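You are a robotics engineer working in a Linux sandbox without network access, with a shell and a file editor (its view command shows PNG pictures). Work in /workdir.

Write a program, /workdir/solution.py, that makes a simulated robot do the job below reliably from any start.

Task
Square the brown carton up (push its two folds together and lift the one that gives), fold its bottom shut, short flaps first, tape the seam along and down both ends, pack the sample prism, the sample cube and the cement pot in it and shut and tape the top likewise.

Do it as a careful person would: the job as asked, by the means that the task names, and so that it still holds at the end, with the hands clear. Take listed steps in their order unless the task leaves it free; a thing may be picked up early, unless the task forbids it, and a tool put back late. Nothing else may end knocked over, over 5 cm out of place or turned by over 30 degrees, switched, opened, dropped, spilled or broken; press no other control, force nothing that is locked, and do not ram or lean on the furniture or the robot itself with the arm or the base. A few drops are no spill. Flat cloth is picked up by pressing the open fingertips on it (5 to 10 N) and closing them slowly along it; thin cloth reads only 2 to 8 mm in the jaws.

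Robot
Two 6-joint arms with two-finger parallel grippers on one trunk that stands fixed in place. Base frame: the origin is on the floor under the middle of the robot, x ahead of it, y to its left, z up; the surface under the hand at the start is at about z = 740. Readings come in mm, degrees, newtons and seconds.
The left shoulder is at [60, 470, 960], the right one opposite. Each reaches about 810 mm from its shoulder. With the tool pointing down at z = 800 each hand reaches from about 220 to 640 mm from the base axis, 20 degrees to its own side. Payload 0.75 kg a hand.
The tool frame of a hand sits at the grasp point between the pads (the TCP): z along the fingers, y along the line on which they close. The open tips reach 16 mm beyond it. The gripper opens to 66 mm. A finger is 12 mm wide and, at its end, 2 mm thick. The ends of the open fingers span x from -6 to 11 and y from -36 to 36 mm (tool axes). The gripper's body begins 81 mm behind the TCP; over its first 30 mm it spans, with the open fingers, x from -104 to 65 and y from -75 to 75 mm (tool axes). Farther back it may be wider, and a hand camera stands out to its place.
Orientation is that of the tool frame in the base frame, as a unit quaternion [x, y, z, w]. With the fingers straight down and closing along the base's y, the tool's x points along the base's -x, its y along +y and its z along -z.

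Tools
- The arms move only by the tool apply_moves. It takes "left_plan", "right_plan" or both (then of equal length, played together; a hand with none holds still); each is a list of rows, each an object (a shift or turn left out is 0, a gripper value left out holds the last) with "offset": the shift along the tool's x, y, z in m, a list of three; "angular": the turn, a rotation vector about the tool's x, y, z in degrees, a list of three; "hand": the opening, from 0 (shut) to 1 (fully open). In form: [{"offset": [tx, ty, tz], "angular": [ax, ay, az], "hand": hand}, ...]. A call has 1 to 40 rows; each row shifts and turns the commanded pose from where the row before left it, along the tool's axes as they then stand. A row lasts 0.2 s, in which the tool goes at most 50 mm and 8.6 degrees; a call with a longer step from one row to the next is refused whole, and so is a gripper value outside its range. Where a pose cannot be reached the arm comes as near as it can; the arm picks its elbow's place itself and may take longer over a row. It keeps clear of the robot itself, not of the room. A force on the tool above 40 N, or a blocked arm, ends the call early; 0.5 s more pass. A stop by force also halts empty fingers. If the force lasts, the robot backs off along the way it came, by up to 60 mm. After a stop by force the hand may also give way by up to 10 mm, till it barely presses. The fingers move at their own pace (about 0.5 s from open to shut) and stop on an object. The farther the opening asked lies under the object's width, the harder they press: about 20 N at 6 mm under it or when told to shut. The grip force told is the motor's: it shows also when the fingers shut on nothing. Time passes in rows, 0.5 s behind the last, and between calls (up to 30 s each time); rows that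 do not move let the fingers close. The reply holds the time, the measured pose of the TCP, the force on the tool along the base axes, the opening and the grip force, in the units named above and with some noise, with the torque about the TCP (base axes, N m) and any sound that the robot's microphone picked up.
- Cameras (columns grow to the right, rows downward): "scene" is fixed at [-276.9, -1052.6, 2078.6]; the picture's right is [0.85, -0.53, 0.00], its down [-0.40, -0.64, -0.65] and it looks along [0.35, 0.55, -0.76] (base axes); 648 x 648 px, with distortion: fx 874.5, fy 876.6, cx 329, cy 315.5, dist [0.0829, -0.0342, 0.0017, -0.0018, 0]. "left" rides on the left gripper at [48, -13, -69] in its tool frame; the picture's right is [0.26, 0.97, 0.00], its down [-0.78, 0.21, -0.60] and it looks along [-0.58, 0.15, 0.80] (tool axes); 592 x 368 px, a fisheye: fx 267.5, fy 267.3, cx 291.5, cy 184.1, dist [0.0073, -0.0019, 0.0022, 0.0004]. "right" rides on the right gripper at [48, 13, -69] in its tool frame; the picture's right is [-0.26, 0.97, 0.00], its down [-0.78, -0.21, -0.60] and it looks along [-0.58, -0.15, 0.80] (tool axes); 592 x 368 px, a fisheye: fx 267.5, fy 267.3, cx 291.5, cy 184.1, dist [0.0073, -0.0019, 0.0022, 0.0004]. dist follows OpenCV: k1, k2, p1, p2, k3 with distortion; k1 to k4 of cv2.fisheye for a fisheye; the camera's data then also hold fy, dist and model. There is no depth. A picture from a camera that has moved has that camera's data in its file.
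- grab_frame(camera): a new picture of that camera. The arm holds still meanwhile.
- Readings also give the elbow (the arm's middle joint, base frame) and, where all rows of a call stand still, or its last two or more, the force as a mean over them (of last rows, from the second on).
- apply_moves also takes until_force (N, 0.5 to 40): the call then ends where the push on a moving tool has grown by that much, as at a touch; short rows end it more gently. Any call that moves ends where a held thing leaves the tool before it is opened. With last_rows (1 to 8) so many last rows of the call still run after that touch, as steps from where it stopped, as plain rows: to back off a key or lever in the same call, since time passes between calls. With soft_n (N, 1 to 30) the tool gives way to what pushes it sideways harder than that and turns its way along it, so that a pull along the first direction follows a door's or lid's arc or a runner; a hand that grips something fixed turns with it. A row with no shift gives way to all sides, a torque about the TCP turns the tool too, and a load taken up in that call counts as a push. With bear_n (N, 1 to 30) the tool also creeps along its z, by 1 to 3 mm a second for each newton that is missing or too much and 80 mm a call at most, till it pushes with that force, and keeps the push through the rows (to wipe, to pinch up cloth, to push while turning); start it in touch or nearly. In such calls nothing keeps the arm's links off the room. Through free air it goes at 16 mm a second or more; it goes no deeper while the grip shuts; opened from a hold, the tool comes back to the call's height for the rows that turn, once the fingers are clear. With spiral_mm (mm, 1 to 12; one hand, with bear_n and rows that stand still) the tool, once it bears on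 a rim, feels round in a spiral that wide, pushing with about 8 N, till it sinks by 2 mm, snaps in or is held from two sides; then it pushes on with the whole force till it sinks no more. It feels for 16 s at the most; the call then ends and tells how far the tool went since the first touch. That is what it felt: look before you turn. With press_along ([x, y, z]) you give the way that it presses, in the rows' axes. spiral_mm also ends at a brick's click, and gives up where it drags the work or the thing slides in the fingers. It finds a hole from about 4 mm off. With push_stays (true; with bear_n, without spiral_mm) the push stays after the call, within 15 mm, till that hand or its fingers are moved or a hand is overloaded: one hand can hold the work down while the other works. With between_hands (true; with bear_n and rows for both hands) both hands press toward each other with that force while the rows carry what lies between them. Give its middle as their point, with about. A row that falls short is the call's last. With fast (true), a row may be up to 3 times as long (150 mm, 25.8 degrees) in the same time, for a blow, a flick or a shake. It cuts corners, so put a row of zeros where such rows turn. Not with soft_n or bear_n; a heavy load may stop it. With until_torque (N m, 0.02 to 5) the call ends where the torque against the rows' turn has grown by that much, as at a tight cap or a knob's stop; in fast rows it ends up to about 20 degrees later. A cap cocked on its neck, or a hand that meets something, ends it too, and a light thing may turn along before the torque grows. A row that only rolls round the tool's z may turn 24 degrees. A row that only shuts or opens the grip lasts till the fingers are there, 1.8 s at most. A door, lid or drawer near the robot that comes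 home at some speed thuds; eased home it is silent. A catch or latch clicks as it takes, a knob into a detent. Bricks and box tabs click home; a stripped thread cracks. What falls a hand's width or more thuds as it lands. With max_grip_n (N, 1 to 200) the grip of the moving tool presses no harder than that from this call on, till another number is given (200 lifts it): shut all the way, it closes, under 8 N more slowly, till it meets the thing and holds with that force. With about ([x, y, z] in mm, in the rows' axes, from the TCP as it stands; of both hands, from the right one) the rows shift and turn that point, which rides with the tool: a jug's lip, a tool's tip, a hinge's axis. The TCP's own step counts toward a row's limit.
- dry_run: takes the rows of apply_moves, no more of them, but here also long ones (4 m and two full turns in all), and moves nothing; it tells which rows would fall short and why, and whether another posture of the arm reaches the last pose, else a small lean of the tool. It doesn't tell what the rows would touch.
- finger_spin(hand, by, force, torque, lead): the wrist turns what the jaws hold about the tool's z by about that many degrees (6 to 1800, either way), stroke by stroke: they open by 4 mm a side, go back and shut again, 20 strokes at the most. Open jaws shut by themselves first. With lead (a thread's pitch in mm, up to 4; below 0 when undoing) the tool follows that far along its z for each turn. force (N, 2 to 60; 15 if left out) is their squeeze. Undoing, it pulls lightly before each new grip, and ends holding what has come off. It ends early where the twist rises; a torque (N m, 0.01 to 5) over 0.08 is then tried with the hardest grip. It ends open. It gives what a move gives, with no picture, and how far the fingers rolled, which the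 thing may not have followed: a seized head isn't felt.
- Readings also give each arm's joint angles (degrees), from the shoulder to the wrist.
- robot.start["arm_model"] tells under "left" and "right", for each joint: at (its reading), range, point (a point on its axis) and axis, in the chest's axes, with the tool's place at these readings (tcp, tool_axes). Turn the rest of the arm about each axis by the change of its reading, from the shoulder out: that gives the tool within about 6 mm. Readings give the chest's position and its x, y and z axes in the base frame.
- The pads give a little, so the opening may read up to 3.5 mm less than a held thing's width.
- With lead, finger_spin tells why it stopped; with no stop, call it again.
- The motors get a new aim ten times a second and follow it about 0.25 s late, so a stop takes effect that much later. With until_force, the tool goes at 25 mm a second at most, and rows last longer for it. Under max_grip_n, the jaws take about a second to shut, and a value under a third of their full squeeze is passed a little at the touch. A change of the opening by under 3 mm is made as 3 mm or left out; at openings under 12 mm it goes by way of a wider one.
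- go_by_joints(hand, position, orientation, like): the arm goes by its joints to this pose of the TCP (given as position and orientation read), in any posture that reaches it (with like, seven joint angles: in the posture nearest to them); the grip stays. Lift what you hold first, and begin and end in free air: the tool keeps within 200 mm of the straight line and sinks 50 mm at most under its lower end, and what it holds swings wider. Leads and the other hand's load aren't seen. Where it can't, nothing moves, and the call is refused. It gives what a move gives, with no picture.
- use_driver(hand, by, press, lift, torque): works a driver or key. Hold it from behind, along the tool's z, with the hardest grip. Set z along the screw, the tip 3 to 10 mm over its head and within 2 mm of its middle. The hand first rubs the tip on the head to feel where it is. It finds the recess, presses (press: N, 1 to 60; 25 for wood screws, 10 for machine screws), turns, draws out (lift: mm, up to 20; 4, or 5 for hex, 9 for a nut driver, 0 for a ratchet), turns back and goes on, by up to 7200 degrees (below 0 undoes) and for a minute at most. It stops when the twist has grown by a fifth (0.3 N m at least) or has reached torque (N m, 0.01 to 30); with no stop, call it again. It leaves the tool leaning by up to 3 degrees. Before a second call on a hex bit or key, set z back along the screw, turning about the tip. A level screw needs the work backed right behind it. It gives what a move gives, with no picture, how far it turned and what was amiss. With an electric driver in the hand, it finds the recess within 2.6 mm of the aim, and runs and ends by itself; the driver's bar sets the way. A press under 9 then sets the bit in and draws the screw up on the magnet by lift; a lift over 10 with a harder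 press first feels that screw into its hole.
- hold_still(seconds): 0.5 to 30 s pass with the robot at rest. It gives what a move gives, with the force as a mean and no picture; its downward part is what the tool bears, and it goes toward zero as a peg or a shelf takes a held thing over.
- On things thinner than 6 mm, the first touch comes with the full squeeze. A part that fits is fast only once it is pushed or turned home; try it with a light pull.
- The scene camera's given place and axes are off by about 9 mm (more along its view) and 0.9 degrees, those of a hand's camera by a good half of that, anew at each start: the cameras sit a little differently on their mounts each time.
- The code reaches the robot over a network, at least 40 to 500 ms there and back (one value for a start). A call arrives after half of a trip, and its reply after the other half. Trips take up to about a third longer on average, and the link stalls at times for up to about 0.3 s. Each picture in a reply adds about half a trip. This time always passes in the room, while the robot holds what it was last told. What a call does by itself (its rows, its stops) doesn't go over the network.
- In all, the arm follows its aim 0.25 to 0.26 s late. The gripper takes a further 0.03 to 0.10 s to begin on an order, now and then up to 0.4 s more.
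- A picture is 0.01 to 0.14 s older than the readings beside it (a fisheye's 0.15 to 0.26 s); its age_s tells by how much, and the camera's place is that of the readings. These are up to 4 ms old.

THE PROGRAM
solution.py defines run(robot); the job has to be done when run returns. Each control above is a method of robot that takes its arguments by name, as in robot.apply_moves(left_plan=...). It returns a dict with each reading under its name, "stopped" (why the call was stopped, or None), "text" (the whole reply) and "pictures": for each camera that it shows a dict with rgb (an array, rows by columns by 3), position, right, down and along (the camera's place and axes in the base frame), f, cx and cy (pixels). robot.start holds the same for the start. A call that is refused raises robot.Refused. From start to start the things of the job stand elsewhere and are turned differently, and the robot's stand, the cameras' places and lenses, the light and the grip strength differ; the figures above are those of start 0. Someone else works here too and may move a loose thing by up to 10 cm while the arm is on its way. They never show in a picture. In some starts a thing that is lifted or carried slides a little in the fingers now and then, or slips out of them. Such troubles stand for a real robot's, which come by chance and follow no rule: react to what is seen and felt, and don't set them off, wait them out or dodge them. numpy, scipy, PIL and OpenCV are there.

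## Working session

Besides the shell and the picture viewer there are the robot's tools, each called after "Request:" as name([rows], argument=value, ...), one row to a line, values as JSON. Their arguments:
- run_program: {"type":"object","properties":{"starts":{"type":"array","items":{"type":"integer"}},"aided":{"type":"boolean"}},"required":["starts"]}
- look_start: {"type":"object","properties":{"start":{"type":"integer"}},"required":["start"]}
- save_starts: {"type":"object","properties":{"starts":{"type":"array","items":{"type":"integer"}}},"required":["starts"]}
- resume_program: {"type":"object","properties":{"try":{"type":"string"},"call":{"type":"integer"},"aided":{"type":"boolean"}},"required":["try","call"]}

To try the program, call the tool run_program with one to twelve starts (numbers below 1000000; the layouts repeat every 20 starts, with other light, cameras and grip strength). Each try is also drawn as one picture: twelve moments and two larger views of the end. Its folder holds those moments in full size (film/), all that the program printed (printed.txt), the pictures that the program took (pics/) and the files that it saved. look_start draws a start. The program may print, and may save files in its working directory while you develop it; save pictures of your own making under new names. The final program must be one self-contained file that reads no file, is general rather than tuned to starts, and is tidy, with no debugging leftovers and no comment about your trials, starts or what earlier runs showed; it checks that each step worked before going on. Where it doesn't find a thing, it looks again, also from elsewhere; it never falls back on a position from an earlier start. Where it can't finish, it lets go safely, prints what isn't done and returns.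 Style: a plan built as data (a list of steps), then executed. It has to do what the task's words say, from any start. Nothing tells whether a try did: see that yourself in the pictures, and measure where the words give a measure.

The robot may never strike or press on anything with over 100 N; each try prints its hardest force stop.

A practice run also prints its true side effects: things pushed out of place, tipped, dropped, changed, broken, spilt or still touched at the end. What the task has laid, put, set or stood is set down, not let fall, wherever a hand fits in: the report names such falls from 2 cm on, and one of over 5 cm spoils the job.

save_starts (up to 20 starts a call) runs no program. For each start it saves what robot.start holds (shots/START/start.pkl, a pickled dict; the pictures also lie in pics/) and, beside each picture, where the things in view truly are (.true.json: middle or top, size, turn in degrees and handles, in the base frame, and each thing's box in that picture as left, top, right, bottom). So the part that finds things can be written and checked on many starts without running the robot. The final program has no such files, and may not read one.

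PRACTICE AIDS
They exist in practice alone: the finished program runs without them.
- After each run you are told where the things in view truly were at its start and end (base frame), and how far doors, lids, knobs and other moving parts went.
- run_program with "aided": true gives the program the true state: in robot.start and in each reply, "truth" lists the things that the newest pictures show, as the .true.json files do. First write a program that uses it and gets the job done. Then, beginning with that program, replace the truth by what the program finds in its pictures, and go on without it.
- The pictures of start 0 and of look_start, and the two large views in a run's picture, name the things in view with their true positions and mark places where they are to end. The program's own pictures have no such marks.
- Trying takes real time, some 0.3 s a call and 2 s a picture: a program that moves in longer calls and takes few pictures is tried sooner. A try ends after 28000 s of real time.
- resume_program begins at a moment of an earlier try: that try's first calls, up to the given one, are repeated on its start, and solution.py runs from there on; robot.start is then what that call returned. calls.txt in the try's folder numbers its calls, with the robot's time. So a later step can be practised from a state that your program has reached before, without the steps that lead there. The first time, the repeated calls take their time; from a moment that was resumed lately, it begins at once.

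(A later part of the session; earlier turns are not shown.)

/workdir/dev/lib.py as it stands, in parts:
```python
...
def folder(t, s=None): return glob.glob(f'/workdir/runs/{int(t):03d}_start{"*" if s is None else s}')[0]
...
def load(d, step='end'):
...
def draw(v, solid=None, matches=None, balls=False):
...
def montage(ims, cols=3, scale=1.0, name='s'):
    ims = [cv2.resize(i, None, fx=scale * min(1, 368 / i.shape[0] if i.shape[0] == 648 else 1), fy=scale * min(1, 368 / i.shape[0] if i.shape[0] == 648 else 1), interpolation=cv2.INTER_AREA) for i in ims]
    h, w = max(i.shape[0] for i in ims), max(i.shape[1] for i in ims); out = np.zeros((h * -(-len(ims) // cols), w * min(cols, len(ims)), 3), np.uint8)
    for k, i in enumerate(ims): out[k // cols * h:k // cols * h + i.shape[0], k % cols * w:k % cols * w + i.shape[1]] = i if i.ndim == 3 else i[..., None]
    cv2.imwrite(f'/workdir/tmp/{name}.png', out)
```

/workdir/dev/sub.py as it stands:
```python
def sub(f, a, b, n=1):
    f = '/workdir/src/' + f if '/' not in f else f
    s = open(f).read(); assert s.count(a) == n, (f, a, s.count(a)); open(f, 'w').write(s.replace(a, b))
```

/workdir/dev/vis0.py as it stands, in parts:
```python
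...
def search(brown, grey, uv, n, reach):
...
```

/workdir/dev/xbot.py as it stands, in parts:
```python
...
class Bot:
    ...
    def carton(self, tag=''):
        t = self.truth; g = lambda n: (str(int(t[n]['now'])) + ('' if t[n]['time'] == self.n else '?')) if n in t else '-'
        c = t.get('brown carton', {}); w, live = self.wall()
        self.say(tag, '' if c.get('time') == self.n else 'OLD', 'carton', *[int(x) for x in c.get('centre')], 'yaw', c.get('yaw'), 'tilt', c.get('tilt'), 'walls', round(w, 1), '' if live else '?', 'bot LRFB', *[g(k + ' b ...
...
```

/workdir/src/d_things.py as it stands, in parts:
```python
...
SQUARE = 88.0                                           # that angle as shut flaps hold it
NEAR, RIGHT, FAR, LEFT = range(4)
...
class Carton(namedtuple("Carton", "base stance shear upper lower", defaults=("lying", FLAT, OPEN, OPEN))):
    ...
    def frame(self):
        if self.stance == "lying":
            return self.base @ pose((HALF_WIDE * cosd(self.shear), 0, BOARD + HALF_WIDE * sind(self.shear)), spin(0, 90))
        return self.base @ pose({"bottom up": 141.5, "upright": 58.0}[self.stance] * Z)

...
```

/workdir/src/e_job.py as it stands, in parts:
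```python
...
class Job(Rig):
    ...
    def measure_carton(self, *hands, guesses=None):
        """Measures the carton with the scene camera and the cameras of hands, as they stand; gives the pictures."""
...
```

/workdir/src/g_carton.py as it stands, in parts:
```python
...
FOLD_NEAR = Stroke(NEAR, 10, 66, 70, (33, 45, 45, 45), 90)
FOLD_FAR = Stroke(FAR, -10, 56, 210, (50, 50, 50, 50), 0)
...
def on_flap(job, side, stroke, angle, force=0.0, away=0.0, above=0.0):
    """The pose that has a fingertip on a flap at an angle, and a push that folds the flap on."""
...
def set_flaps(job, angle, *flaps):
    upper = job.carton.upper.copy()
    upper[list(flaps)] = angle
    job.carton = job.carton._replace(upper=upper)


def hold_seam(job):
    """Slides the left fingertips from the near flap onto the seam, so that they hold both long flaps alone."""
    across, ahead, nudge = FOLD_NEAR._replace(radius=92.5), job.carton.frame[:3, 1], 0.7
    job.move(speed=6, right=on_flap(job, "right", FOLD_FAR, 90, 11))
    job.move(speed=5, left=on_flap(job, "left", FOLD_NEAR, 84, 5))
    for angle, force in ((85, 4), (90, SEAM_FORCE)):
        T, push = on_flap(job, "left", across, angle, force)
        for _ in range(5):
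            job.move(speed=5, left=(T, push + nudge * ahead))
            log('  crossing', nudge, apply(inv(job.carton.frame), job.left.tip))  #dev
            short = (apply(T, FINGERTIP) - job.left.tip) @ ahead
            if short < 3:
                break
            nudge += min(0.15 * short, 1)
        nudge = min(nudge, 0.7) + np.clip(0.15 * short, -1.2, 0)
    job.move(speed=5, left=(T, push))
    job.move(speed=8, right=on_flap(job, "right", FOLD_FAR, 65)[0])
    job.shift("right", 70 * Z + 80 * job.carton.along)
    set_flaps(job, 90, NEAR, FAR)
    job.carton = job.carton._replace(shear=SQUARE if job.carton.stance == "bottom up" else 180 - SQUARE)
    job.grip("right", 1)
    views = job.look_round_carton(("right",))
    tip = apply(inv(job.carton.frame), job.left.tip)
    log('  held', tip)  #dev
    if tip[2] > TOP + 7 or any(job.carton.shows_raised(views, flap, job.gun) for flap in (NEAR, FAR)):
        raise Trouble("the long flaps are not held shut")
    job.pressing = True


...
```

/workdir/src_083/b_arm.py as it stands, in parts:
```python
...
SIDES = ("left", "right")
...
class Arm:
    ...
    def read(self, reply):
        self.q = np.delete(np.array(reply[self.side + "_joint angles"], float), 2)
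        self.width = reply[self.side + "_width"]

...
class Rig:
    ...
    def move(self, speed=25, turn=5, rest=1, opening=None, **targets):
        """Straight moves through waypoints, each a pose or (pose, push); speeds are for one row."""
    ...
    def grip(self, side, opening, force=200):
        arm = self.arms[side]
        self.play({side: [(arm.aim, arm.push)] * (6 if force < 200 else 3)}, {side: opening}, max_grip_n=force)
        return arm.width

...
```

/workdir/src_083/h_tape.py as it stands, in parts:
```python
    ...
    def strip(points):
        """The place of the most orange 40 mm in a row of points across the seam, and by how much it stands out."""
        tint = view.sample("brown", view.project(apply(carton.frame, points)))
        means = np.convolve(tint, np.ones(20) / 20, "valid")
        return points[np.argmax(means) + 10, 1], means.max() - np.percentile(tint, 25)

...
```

```bash
cd /workdir && awk '/===== shut top/{c++} c==1' runs/091_start3/log.txt | grep -E 'fold|carton' | cut -c1-200 | sed -E 's/ e \[[^]]*\]//g' | head -60 | awk 'NR%2==1 || /carton/'
```

```text
[1077]   carton upright [327.   -80.48] -89.79 shear 92.0 [ 2  3  0 -1] (18, 'lr', 176, 0.92) front wall [414. -77. 798.] | true cent [411.0, -75.0, 797.0] yaw -90.0 tilt 90 87.9 0 0 1 0
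[1080]   fold 15 l lag 2.4 f 4.5 r lag 1.4 f 3.0 0 14 1 13 cent [411.0, -75.0, 797.0] yaw -90.0 tilt 90
[1082]   fold 45 l lag 0.7 f 8.2 r lag 0.1 f 5.6 0 44 1 44 cent [411.0, -75.0, 797.0] yaw -90.0 tilt 90
[1084]   fold 75 l lag -3.3 f 9.4 r lag -0.7 f 6.6 0 77 1 84 cent [411.0, -75.0, 797.0] yaw -90.0 tilt 90
[1087]   fold 105 r lag -5.3 f 5.4 0 114 1 105 cent [411.0, -75.0, 797.0] yaw -90.0 tilt 90
[1089]   fold 135 r lag -1.1 f 3.3 0 141 1 105 cent [411.0, -75.0, 797.0] yaw -90.0 tilt 90
[1091]   fold 152 r lag -0.5 f 2.8 0 157 1 105 cent [411.0, -75.0, 797.0] yaw -90.0 tilt 90
[1100]   carton upright [326.19 -79.77] -90.05 shear 92.0 [ 0 90  0 90] (18, 'r', 117, 0.93) front wall [413. -77. 798.] | true cent [411.0, -75.0, 797.0] yaw -90.0 tilt 90 87.9 0 88 0 105
[1104]   fold 8 r lag 1.9 f 2.0 7 88 0 113 cent [411.0, -75.0, 797.0] yaw -90.0 tilt 90
[1106]   fold 24 r lag -0.9 f 4.6 11 88 0 111 cent [391.0, -79.0, 797.0] yaw -96.0 tilt 90
[1108]   fold 42 r lag 1.2 f 5.6 27 88 0 112 cent [391.0, -79.0, 797.0] yaw -96.0 tilt 90
[1110]   fold 66 r lag 1.3 f 6.8 59 88 0 112 cent [391.0, -79.0, 797.0] yaw -96.0 tilt 90
[1112]   fold 88 r lag 0.5 f 7.2 90 90 0 113 cent [391.0, -79.0, 797.0] yaw -96.0 tilt 90
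[1121]   carton upright [308.73 -74.7 ] -96.93 shear 92.0 [-1 90 90 90] (18, 'l', 78, 0.89) front wall [395. -82. 798.] | true cent [392.0, -79.0, 797.0] yaw -96.0 tilt 90 87.9 90 90 0 90
[1125]   carton upright [307.65 -75.64] -96.84 shear 92.0 [-1 90 90 90] (18, 'l', 74, 0.96) front wall [394. -83. 798.] | true cent [392.0, -79.0, 797.0] yaw -96.0 tilt 90 87.9 90 90 0 90
[1128]   fold 8 l lag 4.0 f 2.0 90 90 5 90 cent [392.0, -79.0, 797.0] yaw -96.0 tilt 90
[1130]   fold 16 l lag 3.8 f 4.5 90 90 12 90 cent [392.0, -79.0, 797.0] yaw -96.0 tilt 90
[1132]   fold 32 l lag 1.5 f 7.0 90 90 24 90 cent [399.0, -80.0, 797.0] yaw -93.0 tilt 90
[1134]   fold 54 l lag -2.0 f 7.9 90 90 51 90 cent [399.0, -80.0, 797.0] yaw -93.0 tilt 90
[1136]   fold 78 l lag -2.7 f 7.5 90 90 78 90 cent [399.0, -80.0, 797.0] yaw -93.0 tilt 90
[1150]   carton upright [313.91 -81.31] -93.95 shear 92.0 [90 90 90 90] (18, 'r', 190, 0.94) front wall [401. -84. 798.] | true cent [399.0, -80.0, 797.0] yaw -93.0 tilt 90 87.9 53 90 90 90
```

```bash
cd /workdir && cat > tmp/e.py <<'E'
exec(open('dev/sub.py').read())
sub('g_carton.py','''    across, ahead, nudge = FOLD_NEAR._replace(radius=92.5), job.carton.frame[:3, 1], 0.7
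    job.move(speed=6, right=on_flap(job, "right", FOLD_FAR, 90, 11))
    job.move(speed=5, left=on_flap(job, "left", FOLD_NEAR, 84, 5))
''','''    job.move(speed=6, right=on_flap(job, "right", FOLD_FAR, 90, 11))
    set_flaps(job, 90, NEAR, FAR)
    job.carton = job.carton._replace(shear=SQUARE if job.carton.stance == "bottom up" else 180 - SQUARE)
    with suppress(Trouble):
        job.measure_carton(*SIDES)
    across, ahead, nudge = FOLD_NEAR._replace(radius=92.5), job.carton.frame[:3, 1], 0.7
    job.move(speed=5, left=on_flap(job, "left", FOLD_NEAR, 84, 5))
''')
sub('g_carton.py','''    set_flaps(job, 90, NEAR, FAR)
    job.carton = job.carton._replace(shear=SQUARE if job.carton.stance == "bottom up" else 180 - SQUARE)
    job.grip("right", 1)
''','''    job.grip("right", 1)
''')
E
cat dev/sub.py; python3 tmp/e.py && dev/build && echo ok
```

```text
def sub(f, a, b, n=1):
    f = '/workdir/src/' + f if '/' not in f else f
    s = open(f).read(); assert s.count(a) == n, (f, a, s.count(a)); open(f, 'w').write(s.replace(a, b))
ok
```

Request:
run_program(starts=[0,1,2,7,8,10], aided=true)

```text
start 0: the program ran to its end; ended at 1512 s after 1085 calls; force stops 0; side effects: none; picture: runs/092_start0/film.png
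truly, at the start (base frame, mm): brown carton middle [299.0, -120.0, 742.0], turned -108.0 degrees; sample prism middle [467.0, 183.0, 760.0], turned -58.0 degrees; brown carton inside top [252.0, -104.0, 828.0], turned -108.0 degrees; sample cube middle [293.0, 56.0, 765.0], turned 89.0 degrees; cement pot middle [257.0, 182.0, 763.0], turned 11.0 degrees; brown carton back top flap middle [339.0, -312.0, 752.0], turned to 0.0 degrees (shut 90.0, open 0.0); brown carton front top flap middle [393.0, -151.0, 742.0], turned to 0.0 degrees (shut 90.0, open 0.0); brown carton left top flap middle [400.0, -116.0, 749.0], turned to 0.0 degrees (shut 90.0, open 0.0); brown carton back wall middle [246.0, -281.0, 752.0], turned to 178.0 degrees (shut 90.0, open 0.0); brown carton right top flap middle [325.0, -344.0, 745.0], turned to -0.0 degrees (shut 90.0, open 0.0); brown carton left wall middle [310.0, -86.0, 749.0], turned to 2.0 degrees (shut 90.0, open 0.0); leaflet middle [604.0, -163.0, 873.0], turned -86.0 degrees; brown carton right wall middle [235.0, -315.0, 745.0], turned to 2.0 degrees (shut 90.0, open 0.0); brown carton back bottom flap middle [152.0, -250.0, 752.0], turned to 0.0 degrees (shut 90.0, open 0.0); brown carton front bottom flap middle [205.0, -89.0, 742.0], turned to 0.0 degrees (shut 90.0, open 0.0); brown carton left bottom flap middle [220.0, -57.0, 749.0], turned to 0.0 degrees (shut 90.0, open 0.0)
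truly, at the end (base frame, mm): brown carton middle [422.0, -98.0, 797.0], turned -92.0 degrees; blue tape gun middle [385.0, -589.0, 769.0], turned -16.0 degrees; brown carton right top flap middle [331.0, -177.0, 849.0], turned to 90.0 degrees (shut 90.0, open 0.0); brown carton right wall middle [331.0, -220.0, 797.0], turned to 87.7 degrees (shut 90.0, open 0.0)
truly, parts that move: brown carton back top flap turns from 90 (shut) to 0 (open) degrees: 0 at the start, -1.3 to 90.3 on the way, 90.3 at the end; brown carton front top flap turns from 90 (shut) to 0 (open) degrees: 0 at the start, -0.6 to 90.6 on the way, 90 at the end; brown carton left top flap turns from 90 (shut) to 0 (open) degrees: 0 at the start, 0 to 114.6 on the way, 90 at the end; brown carton back wall turns from 90 (shut) to 0 (open) degrees: 178 at the start, 46.2 to 178 on the way, 92.3 at the end; brown carton right top flap turns from 90 (shut) to 0 (open) degrees: -0 at the start, -0 to 135.4 on the way, 90 at the end; brown carton left wall turns from 90 (shut) to 0 (open) degrees: 2 at the start, 2 to 133.8 on the way, 87.7 at the end; brown carton right wall turns from 90 (shut) to 0 (open) degrees: 2 at the start, 2 to 133.8 on the way, 87.7 at the end; brown carton back bottom flap turns from 90 (shut) to 0 (open) degrees: 0 at the start, -1.1 to 90.3 on the way, 90 at the end

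start 1: the program ran to its end; ended at 2383 s after 1547 calls; force stops 0; side effects: none; picture: runs/092_start1/film.png
truly, at the start (base frame, mm): brown carton middle [403.0, -170.0, 742.0], turned -65.0 degrees; sample prism middle [548.0, 182.0, 760.0], turned 73.0 degrees; brown carton inside top [358.0, -191.0, 828.0], turned -65.0 degrees; sample cube middle [441.0, 40.0, 765.0], turned 98.0 degrees; cement pot middle [378.0, 191.0, 763.0], turned 21.0 degrees; brown carton left wall middle [388.0, -138.0, 749.0], turned to 2.0 degrees (shut 90.0, open 0.0); brown carton back wall middle [474.0, -324.0, 752.0], turned to 178.0 degrees (shut 90.0, open 0.0); brown carton front bottom flap middle [313.0, -212.0, 742.0], turned to 0.0 degrees (shut 90.0, open 0.0); brown carton left bottom flap middle [302.0, -178.0, 749.0], turned to 0.0 degrees (shut 90.0, open 0.0); brown carton back bottom flap middle [384.0, -366.0, 752.0], turned to 0.0 degrees (shut 90.0, open 0.0); brown carton right wall middle [489.0, -356.0, 745.0], turned to 2.0 degrees (shut 90.0, open 0.0); brown carton front top flap middle [493.0, -129.0, 742.0], turned to 0.0 degrees (shut 90.0, open 0.0); brown carton left top flap middle [474.0, -98.0, 749.0], turned to 0.0 degrees (shut 90.0, open 0.0); brown carton back top flap middle [564.0, -283.0, 752.0], turned to 0.0 degrees (shut 90.0, open 0.0); brown carton right bottom flap middle [403.0, -396.0, 745.0], turned to -0.0 degrees (shut 90.0, open 0.0); brown carton right top flap middle [575.0, -316.0, 745.0], turned to -0.0 degrees (shut 90.0, open 0.0)
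truly, at the end (base frame, mm): brown carton middle [414.0, -80.0, 797.0], turned -89.0 degrees; brown carton right top flap middle [326.0, -163.0, 849.0], turned to 90.2 degrees (shut 90.0, open 0.0)
truly, parts that move: brown carton left wall turns from 90 (shut) to 0 (open) degrees: 2 at the start, 2 to 133.8 on the way, 87.9 at the end; brown carton back wall turns from 90 (shut) to 0 (open) degrees: 178 at the start, 46.2 to 178 on the way, 92.1 at the end; brown carton front bottom flap turns from 90 (shut) to 0 (open) degrees: 0 at the start, -1.5 to 90.3 on the way, 90 at the end; brown carton left bottom flap turns from 90 (shut) to 0 (open) degrees: 0 at the start, 0 to 159.2 on the way, 89.7 at the end; brown carton back bottom flap turns from 90 (shut) to 0 (open) degrees: 0 at the start, -1.6 to 90.3 on the way, 90 at the end; brown carton right wall turns from 90 (shut) to 0 (open) degrees: 2 at the start, 2 to 133.8 on the way, 87.9 at the end; brown carton front top flap turns from 90 (shut) to 0 (open) degrees: 0 at the start, -1.8 to 90.9 on the way, 90 at the end; brown carton left top flap turns from 90 (shut) to 0 (open) degrees: 0 at the start, 0 to 114.1 on the way, 90 at the end
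check bottom: the tape does not run all the way
check bottom: the tape does not run all the way

start 2: the program ran to its end; ended at 1805 s after 1082 calls; force stops 0; side effects: none; picture: runs/092_start2/film.png
truly, at the start (base frame, mm): brown carton middle [282.0, -102.0, 742.0], turned -107.0 degrees; sample prism middle [474.0, 245.0, 760.0], turned 47.0 degrees; brown carton inside top [234.0, -88.0, 828.0], turned -107.0 degrees; sample cube middle [303.0, 107.0, 765.0], turned -111.0 degrees; cement pot middle [248.0, 230.0, 763.0], turned 139.0 degrees; brown carton left top flap middle [383.0, -95.0, 749.0], turned to 0.0 degrees (shut 90.0, open 0.0); brown carton left wall middle [292.0, -68.0, 749.0], turned to 2.0 degrees (shut 90.0, open 0.0); brown carton front top flap middle [376.0, -130.0, 742.0], turned to 0.0 degrees (shut 90.0, open 0.0); brown carton left bottom flap middle [201.0, -41.0, 749.0], turned to 0.0 degrees (shut 90.0, open 0.0); brown carton front bottom flap middle [187.0, -74.0, 742.0], turned to 0.0 degrees (shut 90.0, open 0.0); brown carton back top flap middle [328.0, -293.0, 752.0], turned to 0.0 degrees (shut 90.0, open 0.0); brown carton back wall middle [233.0, -265.0, 752.0], turned to 178.0 degrees (shut 90.0, open 0.0); brown carton right top flap middle [314.0, -325.0, 745.0], turned to -0.0 degrees (shut 90.0, open 0.0); brown carton right wall middle [223.0, -299.0, 745.0], turned to 2.0 degrees (shut 90.0, open 0.0); brown carton back bottom flap middle [139.0, -237.0, 752.0], turned to 0.0 degrees (shut 90.0, open 0.0); leaflet middle [683.0, -131.0, 873.0], turned -82.0 degrees
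truly, at the end (base frame, mm): brown carton middle [406.0, -84.0, 797.0], turned -92.0 degrees; blue tape gun middle [362.0, -544.0, 769.0], turned 37.0 degrees; brown carton right top flap middle [314.0, -162.0, 849.0], turned to 90.6 degrees (shut 90.0, open 0.0)
truly, parts that move: brown carton left top flap turns from 90 (shut) to 0 (open) degrees: 0 at the start, 0 to 114.3 on the way, 90 at the end; brown carton left wall turns from 90 (shut) to 0 (open) degrees: 2 at the start, 2 to 133.5 on the way, 87.7 at the end; brown carton front top flap turns from 90 (shut) to 0 (open) degrees: 0 at the start, -0.5 to 90.8 on the way, 90 at the end; brown carton left bottom flap turns from 90 (shut) to 0 (open) degrees: 0 at the start, 0 to 159.7 on the way, 89.7 at the end; brown carton front bottom flap turns from 90 (shut) to 0 (open) degrees: 0 at the start, 0 to 90.3 on the way, 90.1 at the end; brown carton back top flap turns from 90 (shut) to 0 (open) degrees: 0 at the start, -2.2 to 90.3 on the way, 90.3 at the end; brown carton back wall turns from 90 (shut) to 0 (open) degrees: 178 at the start, 46.5 to 178 on the way, 92.3 at the end; brown carton right top flap turns from 90 (shut) to 0 (open) degrees: -0 at the start, -0 to 157.1 on the way, 90.6 at the end

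start 7: the program ran to its end; ended at 2163 s after 1283 calls; force stops 0; side effects: none; picture: runs/092_start7/film.png
truly, at the start (base frame, mm): brown carton middle [307.0, -143.0, 742.0], turned -81.0 degrees; sample prism middle [466.0, 32.0, 760.0], turned -65.0 degrees; brown carton inside top [258.0, -151.0, 828.0], turned -81.0 degrees; sample cube middle [611.0, 36.0, 765.0], turned -141.0 degrees; cement pot middle [461.0, 192.0, 763.0], turned -106.0 degrees; brown carton left top flap middle [395.0, -93.0, 749.0], turned to 0.0 degrees (shut 90.0, open 0.0); brown carton left wall middle [301.0, -108.0, 749.0], turned to 2.0 degrees (shut 90.0, open 0.0); brown carton left bottom flap middle [208.0, -124.0, 749.0], turned to 0.0 degrees (shut 90.0, open 0.0); brown carton front bottom flap middle [209.0, -159.0, 742.0], turned to 0.0 degrees (shut 90.0, open 0.0); brown carton front top flap middle [404.0, -127.0, 742.0], turned to 0.0 degrees (shut 90.0, open 0.0); brown carton back wall middle [334.0, -311.0, 752.0], turned to 178.0 degrees (shut 90.0, open 0.0); brown carton back bottom flap middle [236.0, -327.0, 752.0], turned to 0.0 degrees (shut 90.0, open 0.0); brown carton back top flap middle [432.0, -295.0, 752.0], turned to 0.0 degrees (shut 90.0, open 0.0)
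truly, at the end (base frame, mm): brown carton middle [402.0, -76.0, 797.0], turned -89.0 degrees; brown carton right top flap middle [315.0, -160.0, 849.0], turned to 90.4 degrees (shut 90.0, open 0.0)
truly, parts that move: brown carton left top flap turns from 90 (shut) to 0 (open) degrees: 0 at the start, 0 to 114.1 on the way, 90 at the end; brown carton left wall turns from 90 (shut) to 0 (open) degrees: 2 at the start, 2 to 134.3 on the way, 87.7 at the end; brown carton left bottom flap turns from 90 (shut) to 0 (open) degrees: 0 at the start, 0 to 159.2 on the way, 89.7 at the end; brown carton front bottom flap turns from 90 (shut) to 0 (open) degrees: 0 at the start, -3.1 to 90.3 on the way, 90 at the end; brown carton front top flap turns from 90 (shut) to 0 (open) degrees: 0 at the start, -1.1 to 90.9 on the way, 90 at the end; brown carton back wall turns from 90 (shut) to 0 (open) degrees: 178 at the start, 45.7 to 178 on the way, 92.3 at the end; brown carton back bottom flap turns from 90 (shut) to 0 (open) degrees: 0 at the start, -3.4 to 90.3 on the way, 90 at the end; brown carton back top flap turns from 90 (shut) to 0 (open) degrees: 0 at the start, -1.1 to 90.3 on the way, 90.3 at the end
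tape top: the tape has not gone on in one strip

start 8: the program ran to its end; ended at 3631 s after 2139 calls; force stops 0; side effects: none; picture: runs/092_start8/film.png
truly, at the start (base frame, mm): brown carton middle [321.0, -219.0, 742.0], turned -96.0 degrees; sample prism middle [458.0, 96.0, 760.0], turned -113.0 degrees; brown carton inside top [272.0, -214.0, 828.0], turned -96.0 degrees; sample cube middle [349.0, 70.0, 765.0], turned 178.0 degrees; cement pot middle [292.0, 173.0, 763.0], turned 91.0 degrees; brown carton back top flap middle [402.0, -398.0, 752.0], turned to 0.0 degrees (shut 90.0, open 0.0); brown carton back wall middle [304.0, -388.0, 752.0], turned to 178.0 degrees (shut 90.0, open 0.0); brown carton left wall middle [324.0, -184.0, 749.0], turned to 2.0 degrees (shut 90.0, open 0.0); brown carton right top flap middle [395.0, -433.0, 745.0], turned to -0.0 degrees (shut 90.0, open 0.0); brown carton right wall middle [300.0, -423.0, 745.0], turned to 2.0 degrees (shut 90.0, open 0.0); brown carton left top flap middle [419.0, -194.0, 749.0], turned to 0.0 degrees (shut 90.0, open 0.0); brown carton left bottom flap middle [230.0, -175.0, 749.0], turned to 0.0 degrees (shut 90.0, open 0.0); brown carton back bottom flap middle [205.0, -378.0, 752.0], turned to 0.0 degrees (shut 90.0, open 0.0); brown carton front top flap middle [419.0, -229.0, 742.0], turned to 0.0 degrees (shut 90.0, open 0.0); brown carton right bottom flap middle [206.0, -414.0, 745.0], turned to -0.0 degrees (shut 90.0, open 0.0); brown carton front bottom flap middle [223.0, -209.0, 742.0], turned to 0.0 degrees (shut 90.0, open 0.0)
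truly, at the end (base frame, mm): brown carton middle [401.0, -83.0, 797.0], turned -93.0 degrees; blue tape gun middle [445.0, -614.0, 769.0], turned 8.0 degrees; brown carton right top flap middle [308.0, -159.0, 849.0], turned to 90.3 degrees (shut 90.0, open 0.0)
truly, parts that move: brown carton back top flap turns from 90 (shut) to 0 (open) degrees: 0 at the start, -0.7 to 90.3 on the way, 90.3 at the end; brown carton back wall turns from 90 (shut) to 0 (open) degrees: 178 at the start, 46.4 to 178 on the way, 92.2 at the end; brown carton left wall turns from 90 (shut) to 0 (open) degrees: 2 at the start, 2 to 133.6 on the way, 87.8 at the end; brown carton right top flap turns from 90 (shut) to 0 (open) degrees: -0 at the start, -0 to 157.5 on the way, 90.3 at the end; brown carton right wall turns from 90 (shut) to 0 (open) degrees: 2 at the start, 2 to 133.6 on the way, 87.8 at the end; brown carton left top flap turns from 90 (shut) to 0 (open) degrees: 0 at the start, 0 to 113.3 on the way, 90 at the end; brown carton left bottom flap turns from 90 (shut) to 0 (open) degrees: 0 at the start, 0 to 159.5 on the way, 89.7 at the end; brown carton back bottom flap turns from 90 (shut) to 0 (open) degrees: 0 at the start, -0.3 to 90.3 on the way, 90 at the end
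check top: the tape does not run all the way
check top: the tape does not run all the way
tape top: the tape has not gone on in one strip
check top: the tape does not run all the way
check top: the tape does not run all the way
not done: centre top; pack prism; pack cube; pack pot; shut top; take gun again; tape top; gun back again; check top; hands clear

start 10: the program ran to its end; ended at 1564 s after 1099 calls; force stops 1, the hardest at 40 N; side effects: none; picture: runs/092_start10/film.png
truly, at the start (base frame, mm): brown carton middle [376.0, -222.0, 742.0], turned -83.0 degrees; sample prism middle [555.0, 40.0, 760.0], turned -159.0 degrees; brown carton inside top [327.0, -227.0, 828.0], turned -83.0 degrees; sample cube middle [316.0, 174.0, 765.0], turned -27.0 degrees; cement pot middle [314.0, 5.0, 763.0], turned 93.0 degrees; brown carton back wall middle [396.0, -390.0, 752.0], turned to 178.0 degrees (shut 90.0, open 0.0); brown carton back top flap middle [494.0, -379.0, 752.0], turned to 0.0 degrees (shut 90.0, open 0.0); brown carton back bottom flap middle [298.0, -402.0, 752.0], turned to 0.0 degrees (shut 90.0, open 0.0); brown carton left wall middle [372.0, -187.0, 749.0], turned to 2.0 degrees (shut 90.0, open 0.0); brown carton left top flap middle [466.0, -176.0, 749.0], turned to 0.0 degrees (shut 90.0, open 0.0); brown carton front top flap middle [474.0, -210.0, 742.0], turned to 0.0 degrees (shut 90.0, open 0.0); brown carton left bottom flap middle [278.0, -198.0, 749.0], turned to 0.0 degrees (shut 90.0, open 0.0); brown carton front bottom flap middle [278.0, -233.0, 742.0], turned to 0.0 degrees (shut 90.0, open 0.0); blue tape gun middle [548.0, -618.0, 769.0], turned 30.0 degrees; leaflet middle [766.0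, -228.0, 873.0], turned -91.0 degrees
truly, at the end (base frame, mm): brown carton middle [387.0, -87.0, 797.0], turned -94.0 degrees; brown carton right top flap middle [293.0, -162.0, 849.0], turned to 90.0 degrees (shut 90.0, open 0.0)
truly, parts that move: brown carton back wall turns from 90 (shut) to 0 (open) degrees: 178 at the start, 46.2 to 178 on the way, 92.3 at the end; brown carton back top flap turns from 90 (shut) to 0 (open) degrees: 0 at the start, -2 to 90.3 on the way, 90.3 at the end; brown carton back bottom flap turns from 90 (shut) to 0 (open) degrees: 0 at the start, -3.9 to 90.3 on the way, 90 at the end; brown carton left wall turns from 90 (shut) to 0 (open) degrees: 2 at the start, 2 to 133.8 on the way, 87.7 at the end; brown carton left top flap turns from 90 (shut) to 0 (open) degrees: 0 at the start, 0 to 113.5 on the way, 90 at the end; brown carton front top flap turns from 90 (shut) to 0 (open) degrees: 0 at the start, -0.2 to 90.6 on the way, 89.9 at the end; brown carton left bottom flap turns from 90 (shut) to 0 (open) degrees: 0 at the start, 0 to 159.8 on the way, 89.7 at the end; brown carton front bottom flap turns from 90 (shut) to 0 (open) degrees: 0 at the start, -3.7 to 90.3 on the way, 90 at the end
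```

```bash
cd /workdir; N=12 dev/s 92; cat dev/r; cat src/h_tape.py
```

```text
092_start0: [1080] ===== hands clear clock 1506 cpu 161 | [1082] end clock 1511 cpu 161
092_start1: [1545] ===== hands clear clock 2377 cpu 256 | [1547] end clock 2382 cpu 256
     [625] TROUBLE the tape does not run all the way
     [865] TROUBLE the tape does not run all the way
092_start2: [1074] ===== hands clear clock 1799 cpu 149 | [1076] end clock 1805 cpu 149
092_start7: [1278] ===== hands clear clock 2157 cpu 215 | [1280] end clock 2162 cpu 215
     [1040] TROUBLE the tape has not gone on in one strip
092_start8: [2113] ===== check top clock 3592 cpu 336 | [2136] end clock 3630 cpu 338
     [1143] TROUBLE the tape does not run all the way
     [1379] TROUBLE the tape does not run all the way
     [1588] TROUBLE the tape has not gone on in one strip
     [1862] TROUBLE the tape does not run all the way
     [2129] TROUBLE the tape does not run all the way
092_start10: [1097] ===== hands clear clock 1559 cpu 165 | [1099] end clock 1563 cpu 165
     [34]   ! {'stopped': 'stopped (left hand): the force on the tool passed its limit at 40 N (the readings are from after the stop); the commanded pose is ', 'stopped (left 
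#!/bin/bash
# roller table of the last (or given) run folder
d=${1:-$(ls -d /workdir/runs/* | tail -1)}
grep "  roll \|  hold \|TROUBLE" $d/log.txt | python3 -c "
import sys,re
sh=''
for l in sys.stdin:
    if '  hold ' in l: sh=re.search(r'\((\d+, [\d.]+)\) w',l)[1]; continue
    l=re.sub(r'\s+',' ',l.split(' cent ')[0]).replace('. ',' ').replace('.]',']').replace('[ ','[').replace(\"'rip'\",'r').replace(', ',',')
    print(l.split(' ',2)[2],sh)
"
# ---------------------------------------------------------------------------------------- tape

GUN_PINCH, GUN_WEIGHT = vec(-76, -17, 27), 4.0          # where the pads take the handle
PINCH_POINT = vec(2, 0, 12)                             # about which the gun swings in a light grip, in the tool frame
# A seat: how far the gun has swung, rocked and twisted between the pads, its shift toward one of them,
# and where along and across the handle they pinch it.
SEAT = vec(22.5, 0, 0, 0, -80, 28)


def gun_hold(seat):
    """The gun's pose in the tool frame, for one seat or many."""
    swing, rock, twist, shift, along, across = np.moveaxis(seat, -1, 0)
    pinched = np.stack([along, np.full_like(along, HANDLE[1]), across], -1)
    return pose(PINCH_POINT + shift[..., None] * Y, spin(1, swing - 90) @ spin(2, rock) @ spin(0, twist)) @ pose(-pinched)


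def hold_gun(job, seat):
    job.seat, hold = seat, gun_hold(seat)
    job.holds["right"] = ("tape gun", hold)
    job.right.load, job.right.contact = (GUN_WEIGHT, apply(hold, GUN_CENTRE)), apply(hold, ROLLER)
    job.right.cargo = np.column_stack([apply(hold, GUN_BALLS[:, :3]), GUN_BALLS[:, 3]])


def fit_seat(job, seats, sigma):
    """Measures how the gun sits in the hand, beginning with the best of some seats; tells whether it is seen there."""
    views, tool = [job.look("right"), job.look("scene", cargo=False)], job.right.tool()
    if job.right.width < 12:
        raise Trouble("the tape gun has left the hand")
    middle = tool @ gun_hold(seats.mean(0))
    glossy = apply(middle, HANDLE + np.linspace(20, -60, 5)[:, None] * X)
    views[0].hiding = np.column_stack([glossy, np.full(5, 17)])
    seat = seats[sweep(views, HELD_GUN.at(middle), tool @ gun_hold(seats) @ inv(middle), 1.5)]
    found = fit(views, lambda x: HELD_GUN.at(tool @ gun_hold(seat + x)), sigma, step=4, slack=1)
    seen = found.share > 0.38 and found.count > 20
    if seen:
        hold_gun(job, seat + found.x)
    truth_gun(job, found)  #dev
    return seen


def measure_gun(job):
    """Measures the seat of a gun that may have slid anywhere between the pads."""
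    if not fit_seat(job, SEAT + grid(span(16, 2), span(7, 1.4), (0,), (0,), span(20, 4), (0,)), (4, 4, 0.3, 0.5, 4, 2)):
        raise Trouble("the tape gun is not seen in the hand")


def follow_gun(job):
    """Measures how far the gun has swung and rocked between the fingers, as it does under load."""
    seats = job.seat * (1, 0, 0, 0, 1, 1) + grid(span(5, 1), span(13, 1), *[(0,)] * 4)
    if not fit_seat(job, seats, (3, 4, 0.3, 0.5, 2, 0.5)):
        measure_gun(job)


def sweep_gun(job, start, way, push=NONE):
    """Leads the shut right fingertips from a point along a way, in the hand's pose that has the most room."""
    def rating(T):
        q = job.right.joints(np.array([shifted(T, 100 * Z), T, shifted(T, way)]))
        room = job.clearance("right", q, ignore=("gun", "table")).min() if easy(q).all() else -1e3
        return min(room, 20) - 30 * T[2, 2] - 0.01 * np.abs(np.nan_to_num(q[0]) - HOME).sum()

    job.grip("right", 0)
    T = max((pointing(start, heading(angle), dip) for angle in range(0, 360, 30) for dip in (88, 75, 62)), key=rating)
    job.travel("right", shifted(T, 100 * Z))
    job.move(speed=8, right=[shifted(T, 8 * Z), (T, push * Z), (shifted(T, way), push), shifted(T, way), shifted(T, way + 100 * Z)])
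    job.gun = None


def topple_gun(job):
    """Tips the gun over from its edge onto its plate."""
    across = job.gun[:3, 2]
    sweep_gun(job, apply(job.gun, ROLL) * (1, 1, 0) + (TABLE + 90) * Z + 55 * across, -80 * across)


def drag_gun(job):
    """Draws the gun toward its first place, with the fingertips on its roll."""
    here, home = (apply(place, GUN_CENTRE) * (1, 1, 0) for place in (job.gun, job.gun_home))
    sweep_gun(job, here + (TABLE + 57) * Z, unit(home - here) * min(110, norm(home - here)), 3 * unit(home - here) - 8 * Z)


def take_gun(job):
    """Lifts the gun in a light grip, so that it swings down, leans the hand and grips hard."""
    def over(place, height=0, dip=90):
        toward = unit(place[:3, 0] * (1, 1, 0)) * np.sign(place[2, 2])
        return pointing(apply(place, GUN_PINCH) + height * Z, toward, dip, at=PINCH_POINT)

    def handy(place):
        q = job.right.joints(np.array([over(place), over(place, 275)]))
        log('  handy', easy(q), job.clearance("right", q, ignore=("gun", "table")))  #dev
        return easy(q).all() and job.clearance("right", q, ignore=("gun", "table")).min() > 4

    for _ in range(7):
        if job.gun is None:
            job.find_gun()
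        if abs(job.gun[2, 2]) < 0.5:
            topple_gun(job)
        elif not handy(job.gun) and gap(job.gun, job.gun_home)[0] > 40:
            drag_gun(job)
        else:
            job.grip("right", 1)
            job.travel("right", over(job.gun, 110))
            place, found = fit_on_table([job.look("scene"), job.look("right")], GUN, job.gun, 14)
            truth_place('blue tape gun', place, found)  #dev
            job.gun, moved = place if found.share > 0.5 else None, gap(job.gun, place)[0]
            if job.gun is not None and moved < 10:
                break
    else:
        raise Trouble("the tape gun does not stay in its place")
    trim = job.settle("right", over(place, 28))
    job.settle("right", shifted(over(place), trim))
    job.grip("right", 0, 12)
    width = job.grip("right", 0, 12)
    log('  gun width', width)  #dev
    if abs(width - 19) > 5:
        raise Trouble("the hand has missed the tape gun")
    job.gun = None
    hold_gun(job, SEAT * (0, 1, 1, 1, 1, 1))
    job.move(speed=10, right=over(place, 275))
    job.travel("right", over(job.gun_home, 275))
    hold_gun(job, SEAT)
    job.move(turn=3, rest=3, right=over(job.gun_home, 275, 55))
    job.grip("right", 0)
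    measure_gun(job)


# The roller's way: its place along the seam and above the carton's middle, the gun's pitch, the push along the seam
# and down, how far that push rocks the gun in the fingers (as last seen, if not given), and a shift aside.
WALL, FIRM = 135.5, 6.3                                 # the roller's place on an end wall; the rock at which the pads hold
TO_START = ((-156, 70, -68), (-156, 40, -78), (-156, 15, -86), (-138, 15, -86))
UP_START = ((28, -82), (40, -78), (50, -74))            # height and pitch; the push is that under which the tape took
OVER_START = ((-WALL, 57, -70, 2, 0, 5), (-WALL, 66, -66, 0.5, 0, 2), (-122, 74, -63), (-108, 72, -62))
FIRST_STRETCH = ((-108, 68, -62, 0.7, 5, 0.7), (-104, 68, -62, 1, 8, 3.3), (-88, 68, -62, 1, 10, 5.5), (-68, 68, -63, 1, 10, FIRM))
ALONG_SEAM = ((-40, 67, -62, 1, 10, FIRM), (0, 67, -60, 1, 10, FIRM), (40, 67, -58, 1, 9, FIRM), (75, 68, -52, 0.5, 7, FIRM),
              (100, 68, -45, 0.5, 5.5, FIRM), (112, 68, -38, 0.5, 4.5, 6))
OVER_END = ((114, 69, -35, 0, 3, 4), (116, 69, -35, 0, 1.5, 1), (120, 72, -35, 0, 0, -1.5), (139, 68, -35))
DOWN_END = tuple((WALL, height, -35, -5.5, 0, -FIRM, -6) for height in (36, 26, 15))
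CUT = ((WALL, 4, -35, -5.5, 0, -FIRM, -6), *((WALL, 4, pitch, -3.2, 0, -FIRM, -5) for pitch in (-42, -50, -57)),
       (170, 2, -50), (300, 12, -50))


def roller_at(job, along, height, pitch, forward=0, down=0, rock=None, aside=0):
    """The right hand's pose and push for the roller at a place over the carton; less steep if out of reach."""
    frame, seat = job.carton.frame, job.seat.copy()
    seat[1] = seat[1] if rock is None else rock

    def hand(less):
        R = frame[:3, :3] @ spin(1, 180 + pitch + less) @ spin(0, -90)
        return pose(apply(frame, (along, aside, height)) - R @ ROLLER, R) @ inv(gun_hold(seat))

    return job.right.within_reach(hand), forward * job.carton.along - down * Z


def roll(job, waypoints, speed=5):
    """Leads the roller through waypoints; gives the sounds heard: "rip" as tape runs off, "snap" as it parts."""
    job.heard.clear()
    for waypoint in waypoints:
        job.move(speed=speed, turn=2, rest=2, right=roller_at(job, *waypoint))
        follow_gun(job)
        truth_roller(job, waypoint)  #dev
    return set(job.heard)


def stick_tape_end(job):
    """Presses the roller on the left wall, harder and harder, till the tape takes; gives the push that did it."""
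    for push in np.arange(3, 9):
        if "rip" in roll(job, [(-WALL, 15, -86, push, 0, FIRM)], 4):
            return push
    raise Trouble("the tape does not take on the carton's end")


def roller_place(job):
    return apply(inv(job.carton.frame), job.right.tip)


def meet_end_wall(job):
    """Brings the roller onto the right wall below its edge, on which it would ride up; gives the sounds heard."""
    heard = set()
    for height in (46, 40, 34):
        heard |= roll(job, [(141, height + 2, -35), (WALL, height, -35, -2.5, 0, -3.5, -2), (WALL, height, -35, -4.5, 0, -6, -4)], 4)
        if roller_place(job)[2] < TOP - 6:
            return heard
    raise Trouble("the roller does not get over the carton's edge")


def press_beside_seam(job):
    """Moves the left fingertips out of the gun's way, to keep the carton from sliding."""
    beside = FOLD_NEAR._replace(offset=-20, radius=24)
    T, job.pressing = job.left.goal, False
    job.move(speed=8, left=[(T, -3 * Z), shifted(T, 14 * Z - 10 * job.carton.frame[:3, 1]),
                            on_flap(job, "left", beside, 90, above=16)[0], on_flap(job, "left", beside, 90, 14)])


def tape_seam(job):
    """Lays one strip up the left wall, along the seam and down the right wall, and cuts it."""
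    near = shifted(job.right.goal, (job.carton.frame[0, 3] + 20 - job.right.tip[0]) * X + 50 * Z)
    job.move(speed=20, turn=4, right=[near] + [roller_at(job, along, 100, pitch, aside=aside) for along, pitch, aside in
                                               ((250, -65, 60), (60, -55, 80), (-150, -60, 60))])
    job.move(speed=5, left=(job.left.goal, job.left.push - 2.5 * Z))
    measure_gun(job)
    roll(job, TO_START, 8)
    push = stick_tape_end(job)
    job.measure_carton("left")
    heard = roll(job, [(-WALL, height, pitch, push + 0.5, 0, FIRM) for height, pitch in UP_START])
    heard |= roll(job, OVER_START + FIRST_STRETCH)
    press_beside_seam(job)
    job.measure_carton("left")
    heard |= roll(job, ALONG_SEAM) | roll(job, OVER_END, 4) | meet_end_wall(job) | roll(job, DOWN_END, 4)
    cut = "snap" in roll(job, CUT, 5)
    job.move(speed=8, left=[(job.left.goal, -2 * Z), shifted(job.left.goal, 25 * Z), shifted(job.left.goal, 90 * Z)])
    if "snap" in heard or not cut:
        raise Trouble("the tape has not gone on in one strip")


def bare_places(carton, views):
    """The places along the seam and down the end walls that look no other than the card beside them."""
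    places = [(along, TOP, Z) for along in span(108, 18)]
    places += [(end * (HALF_LONG + BOARD), TOP - depth, end * carton.along) for end in (-1, 1) for depth in (12, 22, 32)]
    band, bare = span(14, 2), []
    for along, height, outward in places:
        points, contrasts = apply(carton.frame, grid((along,), np.r_[band, band / 2 - 44, band / 2 + 44], (height,))), []
        for view in views:
            if view.sees(points).all() and unit(view.T[:3, 3] - points[0]) @ outward > 0.2:
                tape, near, far = np.median(view.sample("brown", view.project(points)).reshape(3, -1), 1)
                contrasts.append(min(abs(tape - near), abs(tape - far)))
        log('  tape', along, height, np.round(100 * np.array(contrasts)))  #dev
        if contrasts and max(contrasts) < 0.045:
            bare.append((along, height))
    return bare


def check_tape(job):
    """Looks at the strip from above and from both ends."""
    frame = job.carton.frame
    for side in SIDES:
        job.grip(side, 1)
    above = job.look_at("right", apply(frame, (-50, 0, TOP)), apply(frame, (30, 0, TOP + 220)))
    for side, end in reversed(SIGN.items()):
        job.face(side, apply(frame, (90 * end, 0, TOP)), apply(frame, (290 * end, 0, TOP + 130)))
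    views = job.measure_carton(*SIDES)
    if any(job.carton.shows_raised(views, flap, job.gun) for flap in (NEAR, FAR)):
        raise Trouble("the tape does not hold the flaps")
    if bare_places(job.carton, views + [above]):
        raise Trouble("the tape does not run all the way")


def lay_gun_down(job):
    """Stands the gun on its roller end at its first place and lets it swing flat in a light grip."""
    home, hold = job.gun_home, job.holds["right"][1]
    foot, grip = ROLLER * (1, 1, 0), apply(inv(hold), PINCH_POINT)

    def gun(pitch):
        return home @ pose(foot) @ pose(NONE, spin(1, pitch)) @ pose(-foot - 12 * sind(pitch) * X)

    def hand(pitch, dip):
        return pointing(apply(gun(pitch), grip), home[:3, 0], dip, at=PINCH_POINT)

    along = roller_place(job)[0]
    if along < 240:
        job.move(speed=15, turn=3, right=[roller_at(job, stop, 110, -60, aside=70) for stop in np.linspace(along, 280, 3)])
    upright, dip = gun(72) @ inv(hold), 72 - atand(hold[0, 0], hold[2, 0])
    level_with = shifted(upright, (job.right.goal[0, 3] - upright[0, 3]) * X + 60 * Z)
    job.move(speed=20, turn=4, right=[level_with, shifted(upright, 45 * Z)])
    job.move(speed=6, rest=2, right=upright)
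    job.right.load = (GUN_WEIGHT / 2, PINCH_POINT)
    job.grip("right", 0, 12)
    job.move(speed=7, turn=3, right=[hand(72 * (1 - t), dip + (90 - dip) * min(1, 1.3 * t)) for t in np.linspace(0.15, 1, 8)])
    job.forget_hold("right")
    job.gun = home
    job.move(rest=2, right=job.right.goal)
    job.grip("right", 1)
    job.shift("right", 120 * Z, speed=15)


def put_gun_back(job):
    """Lays the gun down, and anew if it does not lie as it did at first."""
    for _ in range(3):
        if "right" in job.holds:
            lay_gun_down(job)
            place, found = fit_on_table([job.look("scene"), job.look("right")], GUN, job.gun, 28)
            truth_place('blue tape gun', place, found)  #dev
            job.gun = place if found.share > 0.5 else None
        if job.gun is None:
            job.find_gun()
        distance, angle = gap(job.gun, job.gun_home)
        if distance < 38 and angle < 20:
            return
        take_gun(job)
    raise Trouble("the tape gun does not come to lie in its place")
```

```bash
cd /workdir && for s in 1 8; do echo "-- $s"; grep -E '  tape |TROUBLE|===== (check|tape)' runs/092_start$s/log.txt | python3 -c "
import sys,re
out=''
for l in sys.stdin:
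    m=re.search(r'tape (\S+) (\S+) \[(.*)\]',l)
    if m:
        v=[float(x) for x in m[3].split()]; out+=' '+(str(int(max(v))) if v else '-')
    else:
        print(out); out=l.strip()[:50]
print(out)
"; done; sed -n '/^\[34\]/,+2p' runs/092_start10/log.txt | cut -c1-400
```

```text
-- 1

[428] ===== tape bottom clock 710 cpu 70
[612] ===== check bottom clock 968 cpu 105 3 19 18 17 15 13 13 15 16 17 17 18 18 15 14 14 22 21 21
[625] TROUBLE the tape does not run all the way
[672] ===== tape bottom clock 1070 cpu 117
[852] ===== check bottom clock 1326 cpu 154 3 19 18 17 15 13 13 14 16 17 17 18 18 15 14 15 22 21 21
[865] TROUBLE the tape does not run all the way
[908] ===== tape bottom clock 1422 cpu 167
[1088] ===== check bottom clock 1677 cpu 203 19 19 18 17 15 13 13 14 15 16 16 18 18 14 14 14 22 21 21
[1351] ===== tape top clock 2101 cpu 217
[1531] ===== check top clock 2358 cpu 255 18 19 18 18 16 14 12 14 15 16 17 17 18 15 15 15 21 21 21
-- 8

[475] ===== tape bottom clock 867 cpu 69
[651] ===== check bottom clock 1147 cpu 103 5 19 20 19 18 17 15 16 17 17 18 18 19 15 14 15 22 21 21
[951] ===== tape top clock 1670 cpu 120
[1127] ===== check top clock 1954 cpu 155 5 3 19 19 19 18 16 18 18 19 19 19 20 17 16 16 22 21 21
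[1143] TROUBLE the tape does not run all the way
[1187] ===== tape top clock 2067 cpu 167
[1363] ===== check top clock 2351 cpu 202 4 3 19 19 19 18 16 18 18 19 19 19 20 16 17 17 22 21 21
[1379] TROUBLE the tape does not run all the way
[1423] ===== tape top clock 2463 cpu 213
[1588] TROUBLE the tape has not gone on in one str
[1670] ===== tape top clock 2871 cpu 257
[1846] ===== check top clock 3153 cpu 291 4 3 19 19 19 18 17 17 19 19 19 20 19 16 16 16 21 21 21
[1862] TROUBLE the tape does not run all the way
[1937] ===== tape top clock 3310 cpu 304
[2113] ===== check top clock 3592 cpu 336 4 3 19 19 19 18 16 18 18 19 19 19 20 16 16 16 21 21 21
[2129] TROUBLE the tape does not run all the way
[34]   ! {'stopped': 'stopped (left hand): the force on the tool passed its limit at 40 N (the readings are from after the stop); the commanded pose is ', 'stopped (left hand)': 'the force on the tool passed its limit at 40 N (the readings are from after the stop); the commanded pose is now the measured one'}
[105] agreement 0.93 0.99 24 errors [ 2.27 -0.15  0.63 -8.99 -0.49  3.56  0.99 -5.06 -1.65  0.43 -0.07 -0.15  1.91 -1.92 -2.11 -0.24  0.09 -0.22] [ 0.36 -0.46 -0.27 -0.51 -0.65 -0.69 -0.07  4.75 -0.4  -0.03  0.49  0.02  5.25  0.54 -5.67 -0.3  -0.55 -0.04] [  2.84  -0.44 -12.49  -0.43  -0.11  -0.62  -7.62  15.32   0.84]
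[105]   carton lying [ 379.49 -216.15] -83.16 shear 2.2 [0 0 0 0] None front wall [ 379. -216.  742.] | true cent [376.0, -222.0, 742.0] yaw -83.0 tilt 0 2.0 0? 0? 0 0?
```

```bash
cd /workdir && cat > tmp/a.py <<'E'
exec(open('dev/lib.py').read())
ims=[]
for s,n in ((1,625),(8,1143)):
    job,views=load(folder(92,s))
    vs=[v for v in views if n-16<=v.n<=n]
    print([(v.n,v.camera) for v in vs])
    for v in vs:
        if v.camera!='scene': ims.append(draw(v))
montage(ims[-6:],3,0.85)
E
python3 tmp/a.py
```

```text
[(610, 'scene'), (612, 'right'), (617, 'right'), (621, 'scene'), (623, 'left'), (625, 'right')]
[(1127, 'right'), (1135, 'right'), (1139, 'scene'), (1141, 'left'), (1143, 'right')]
```

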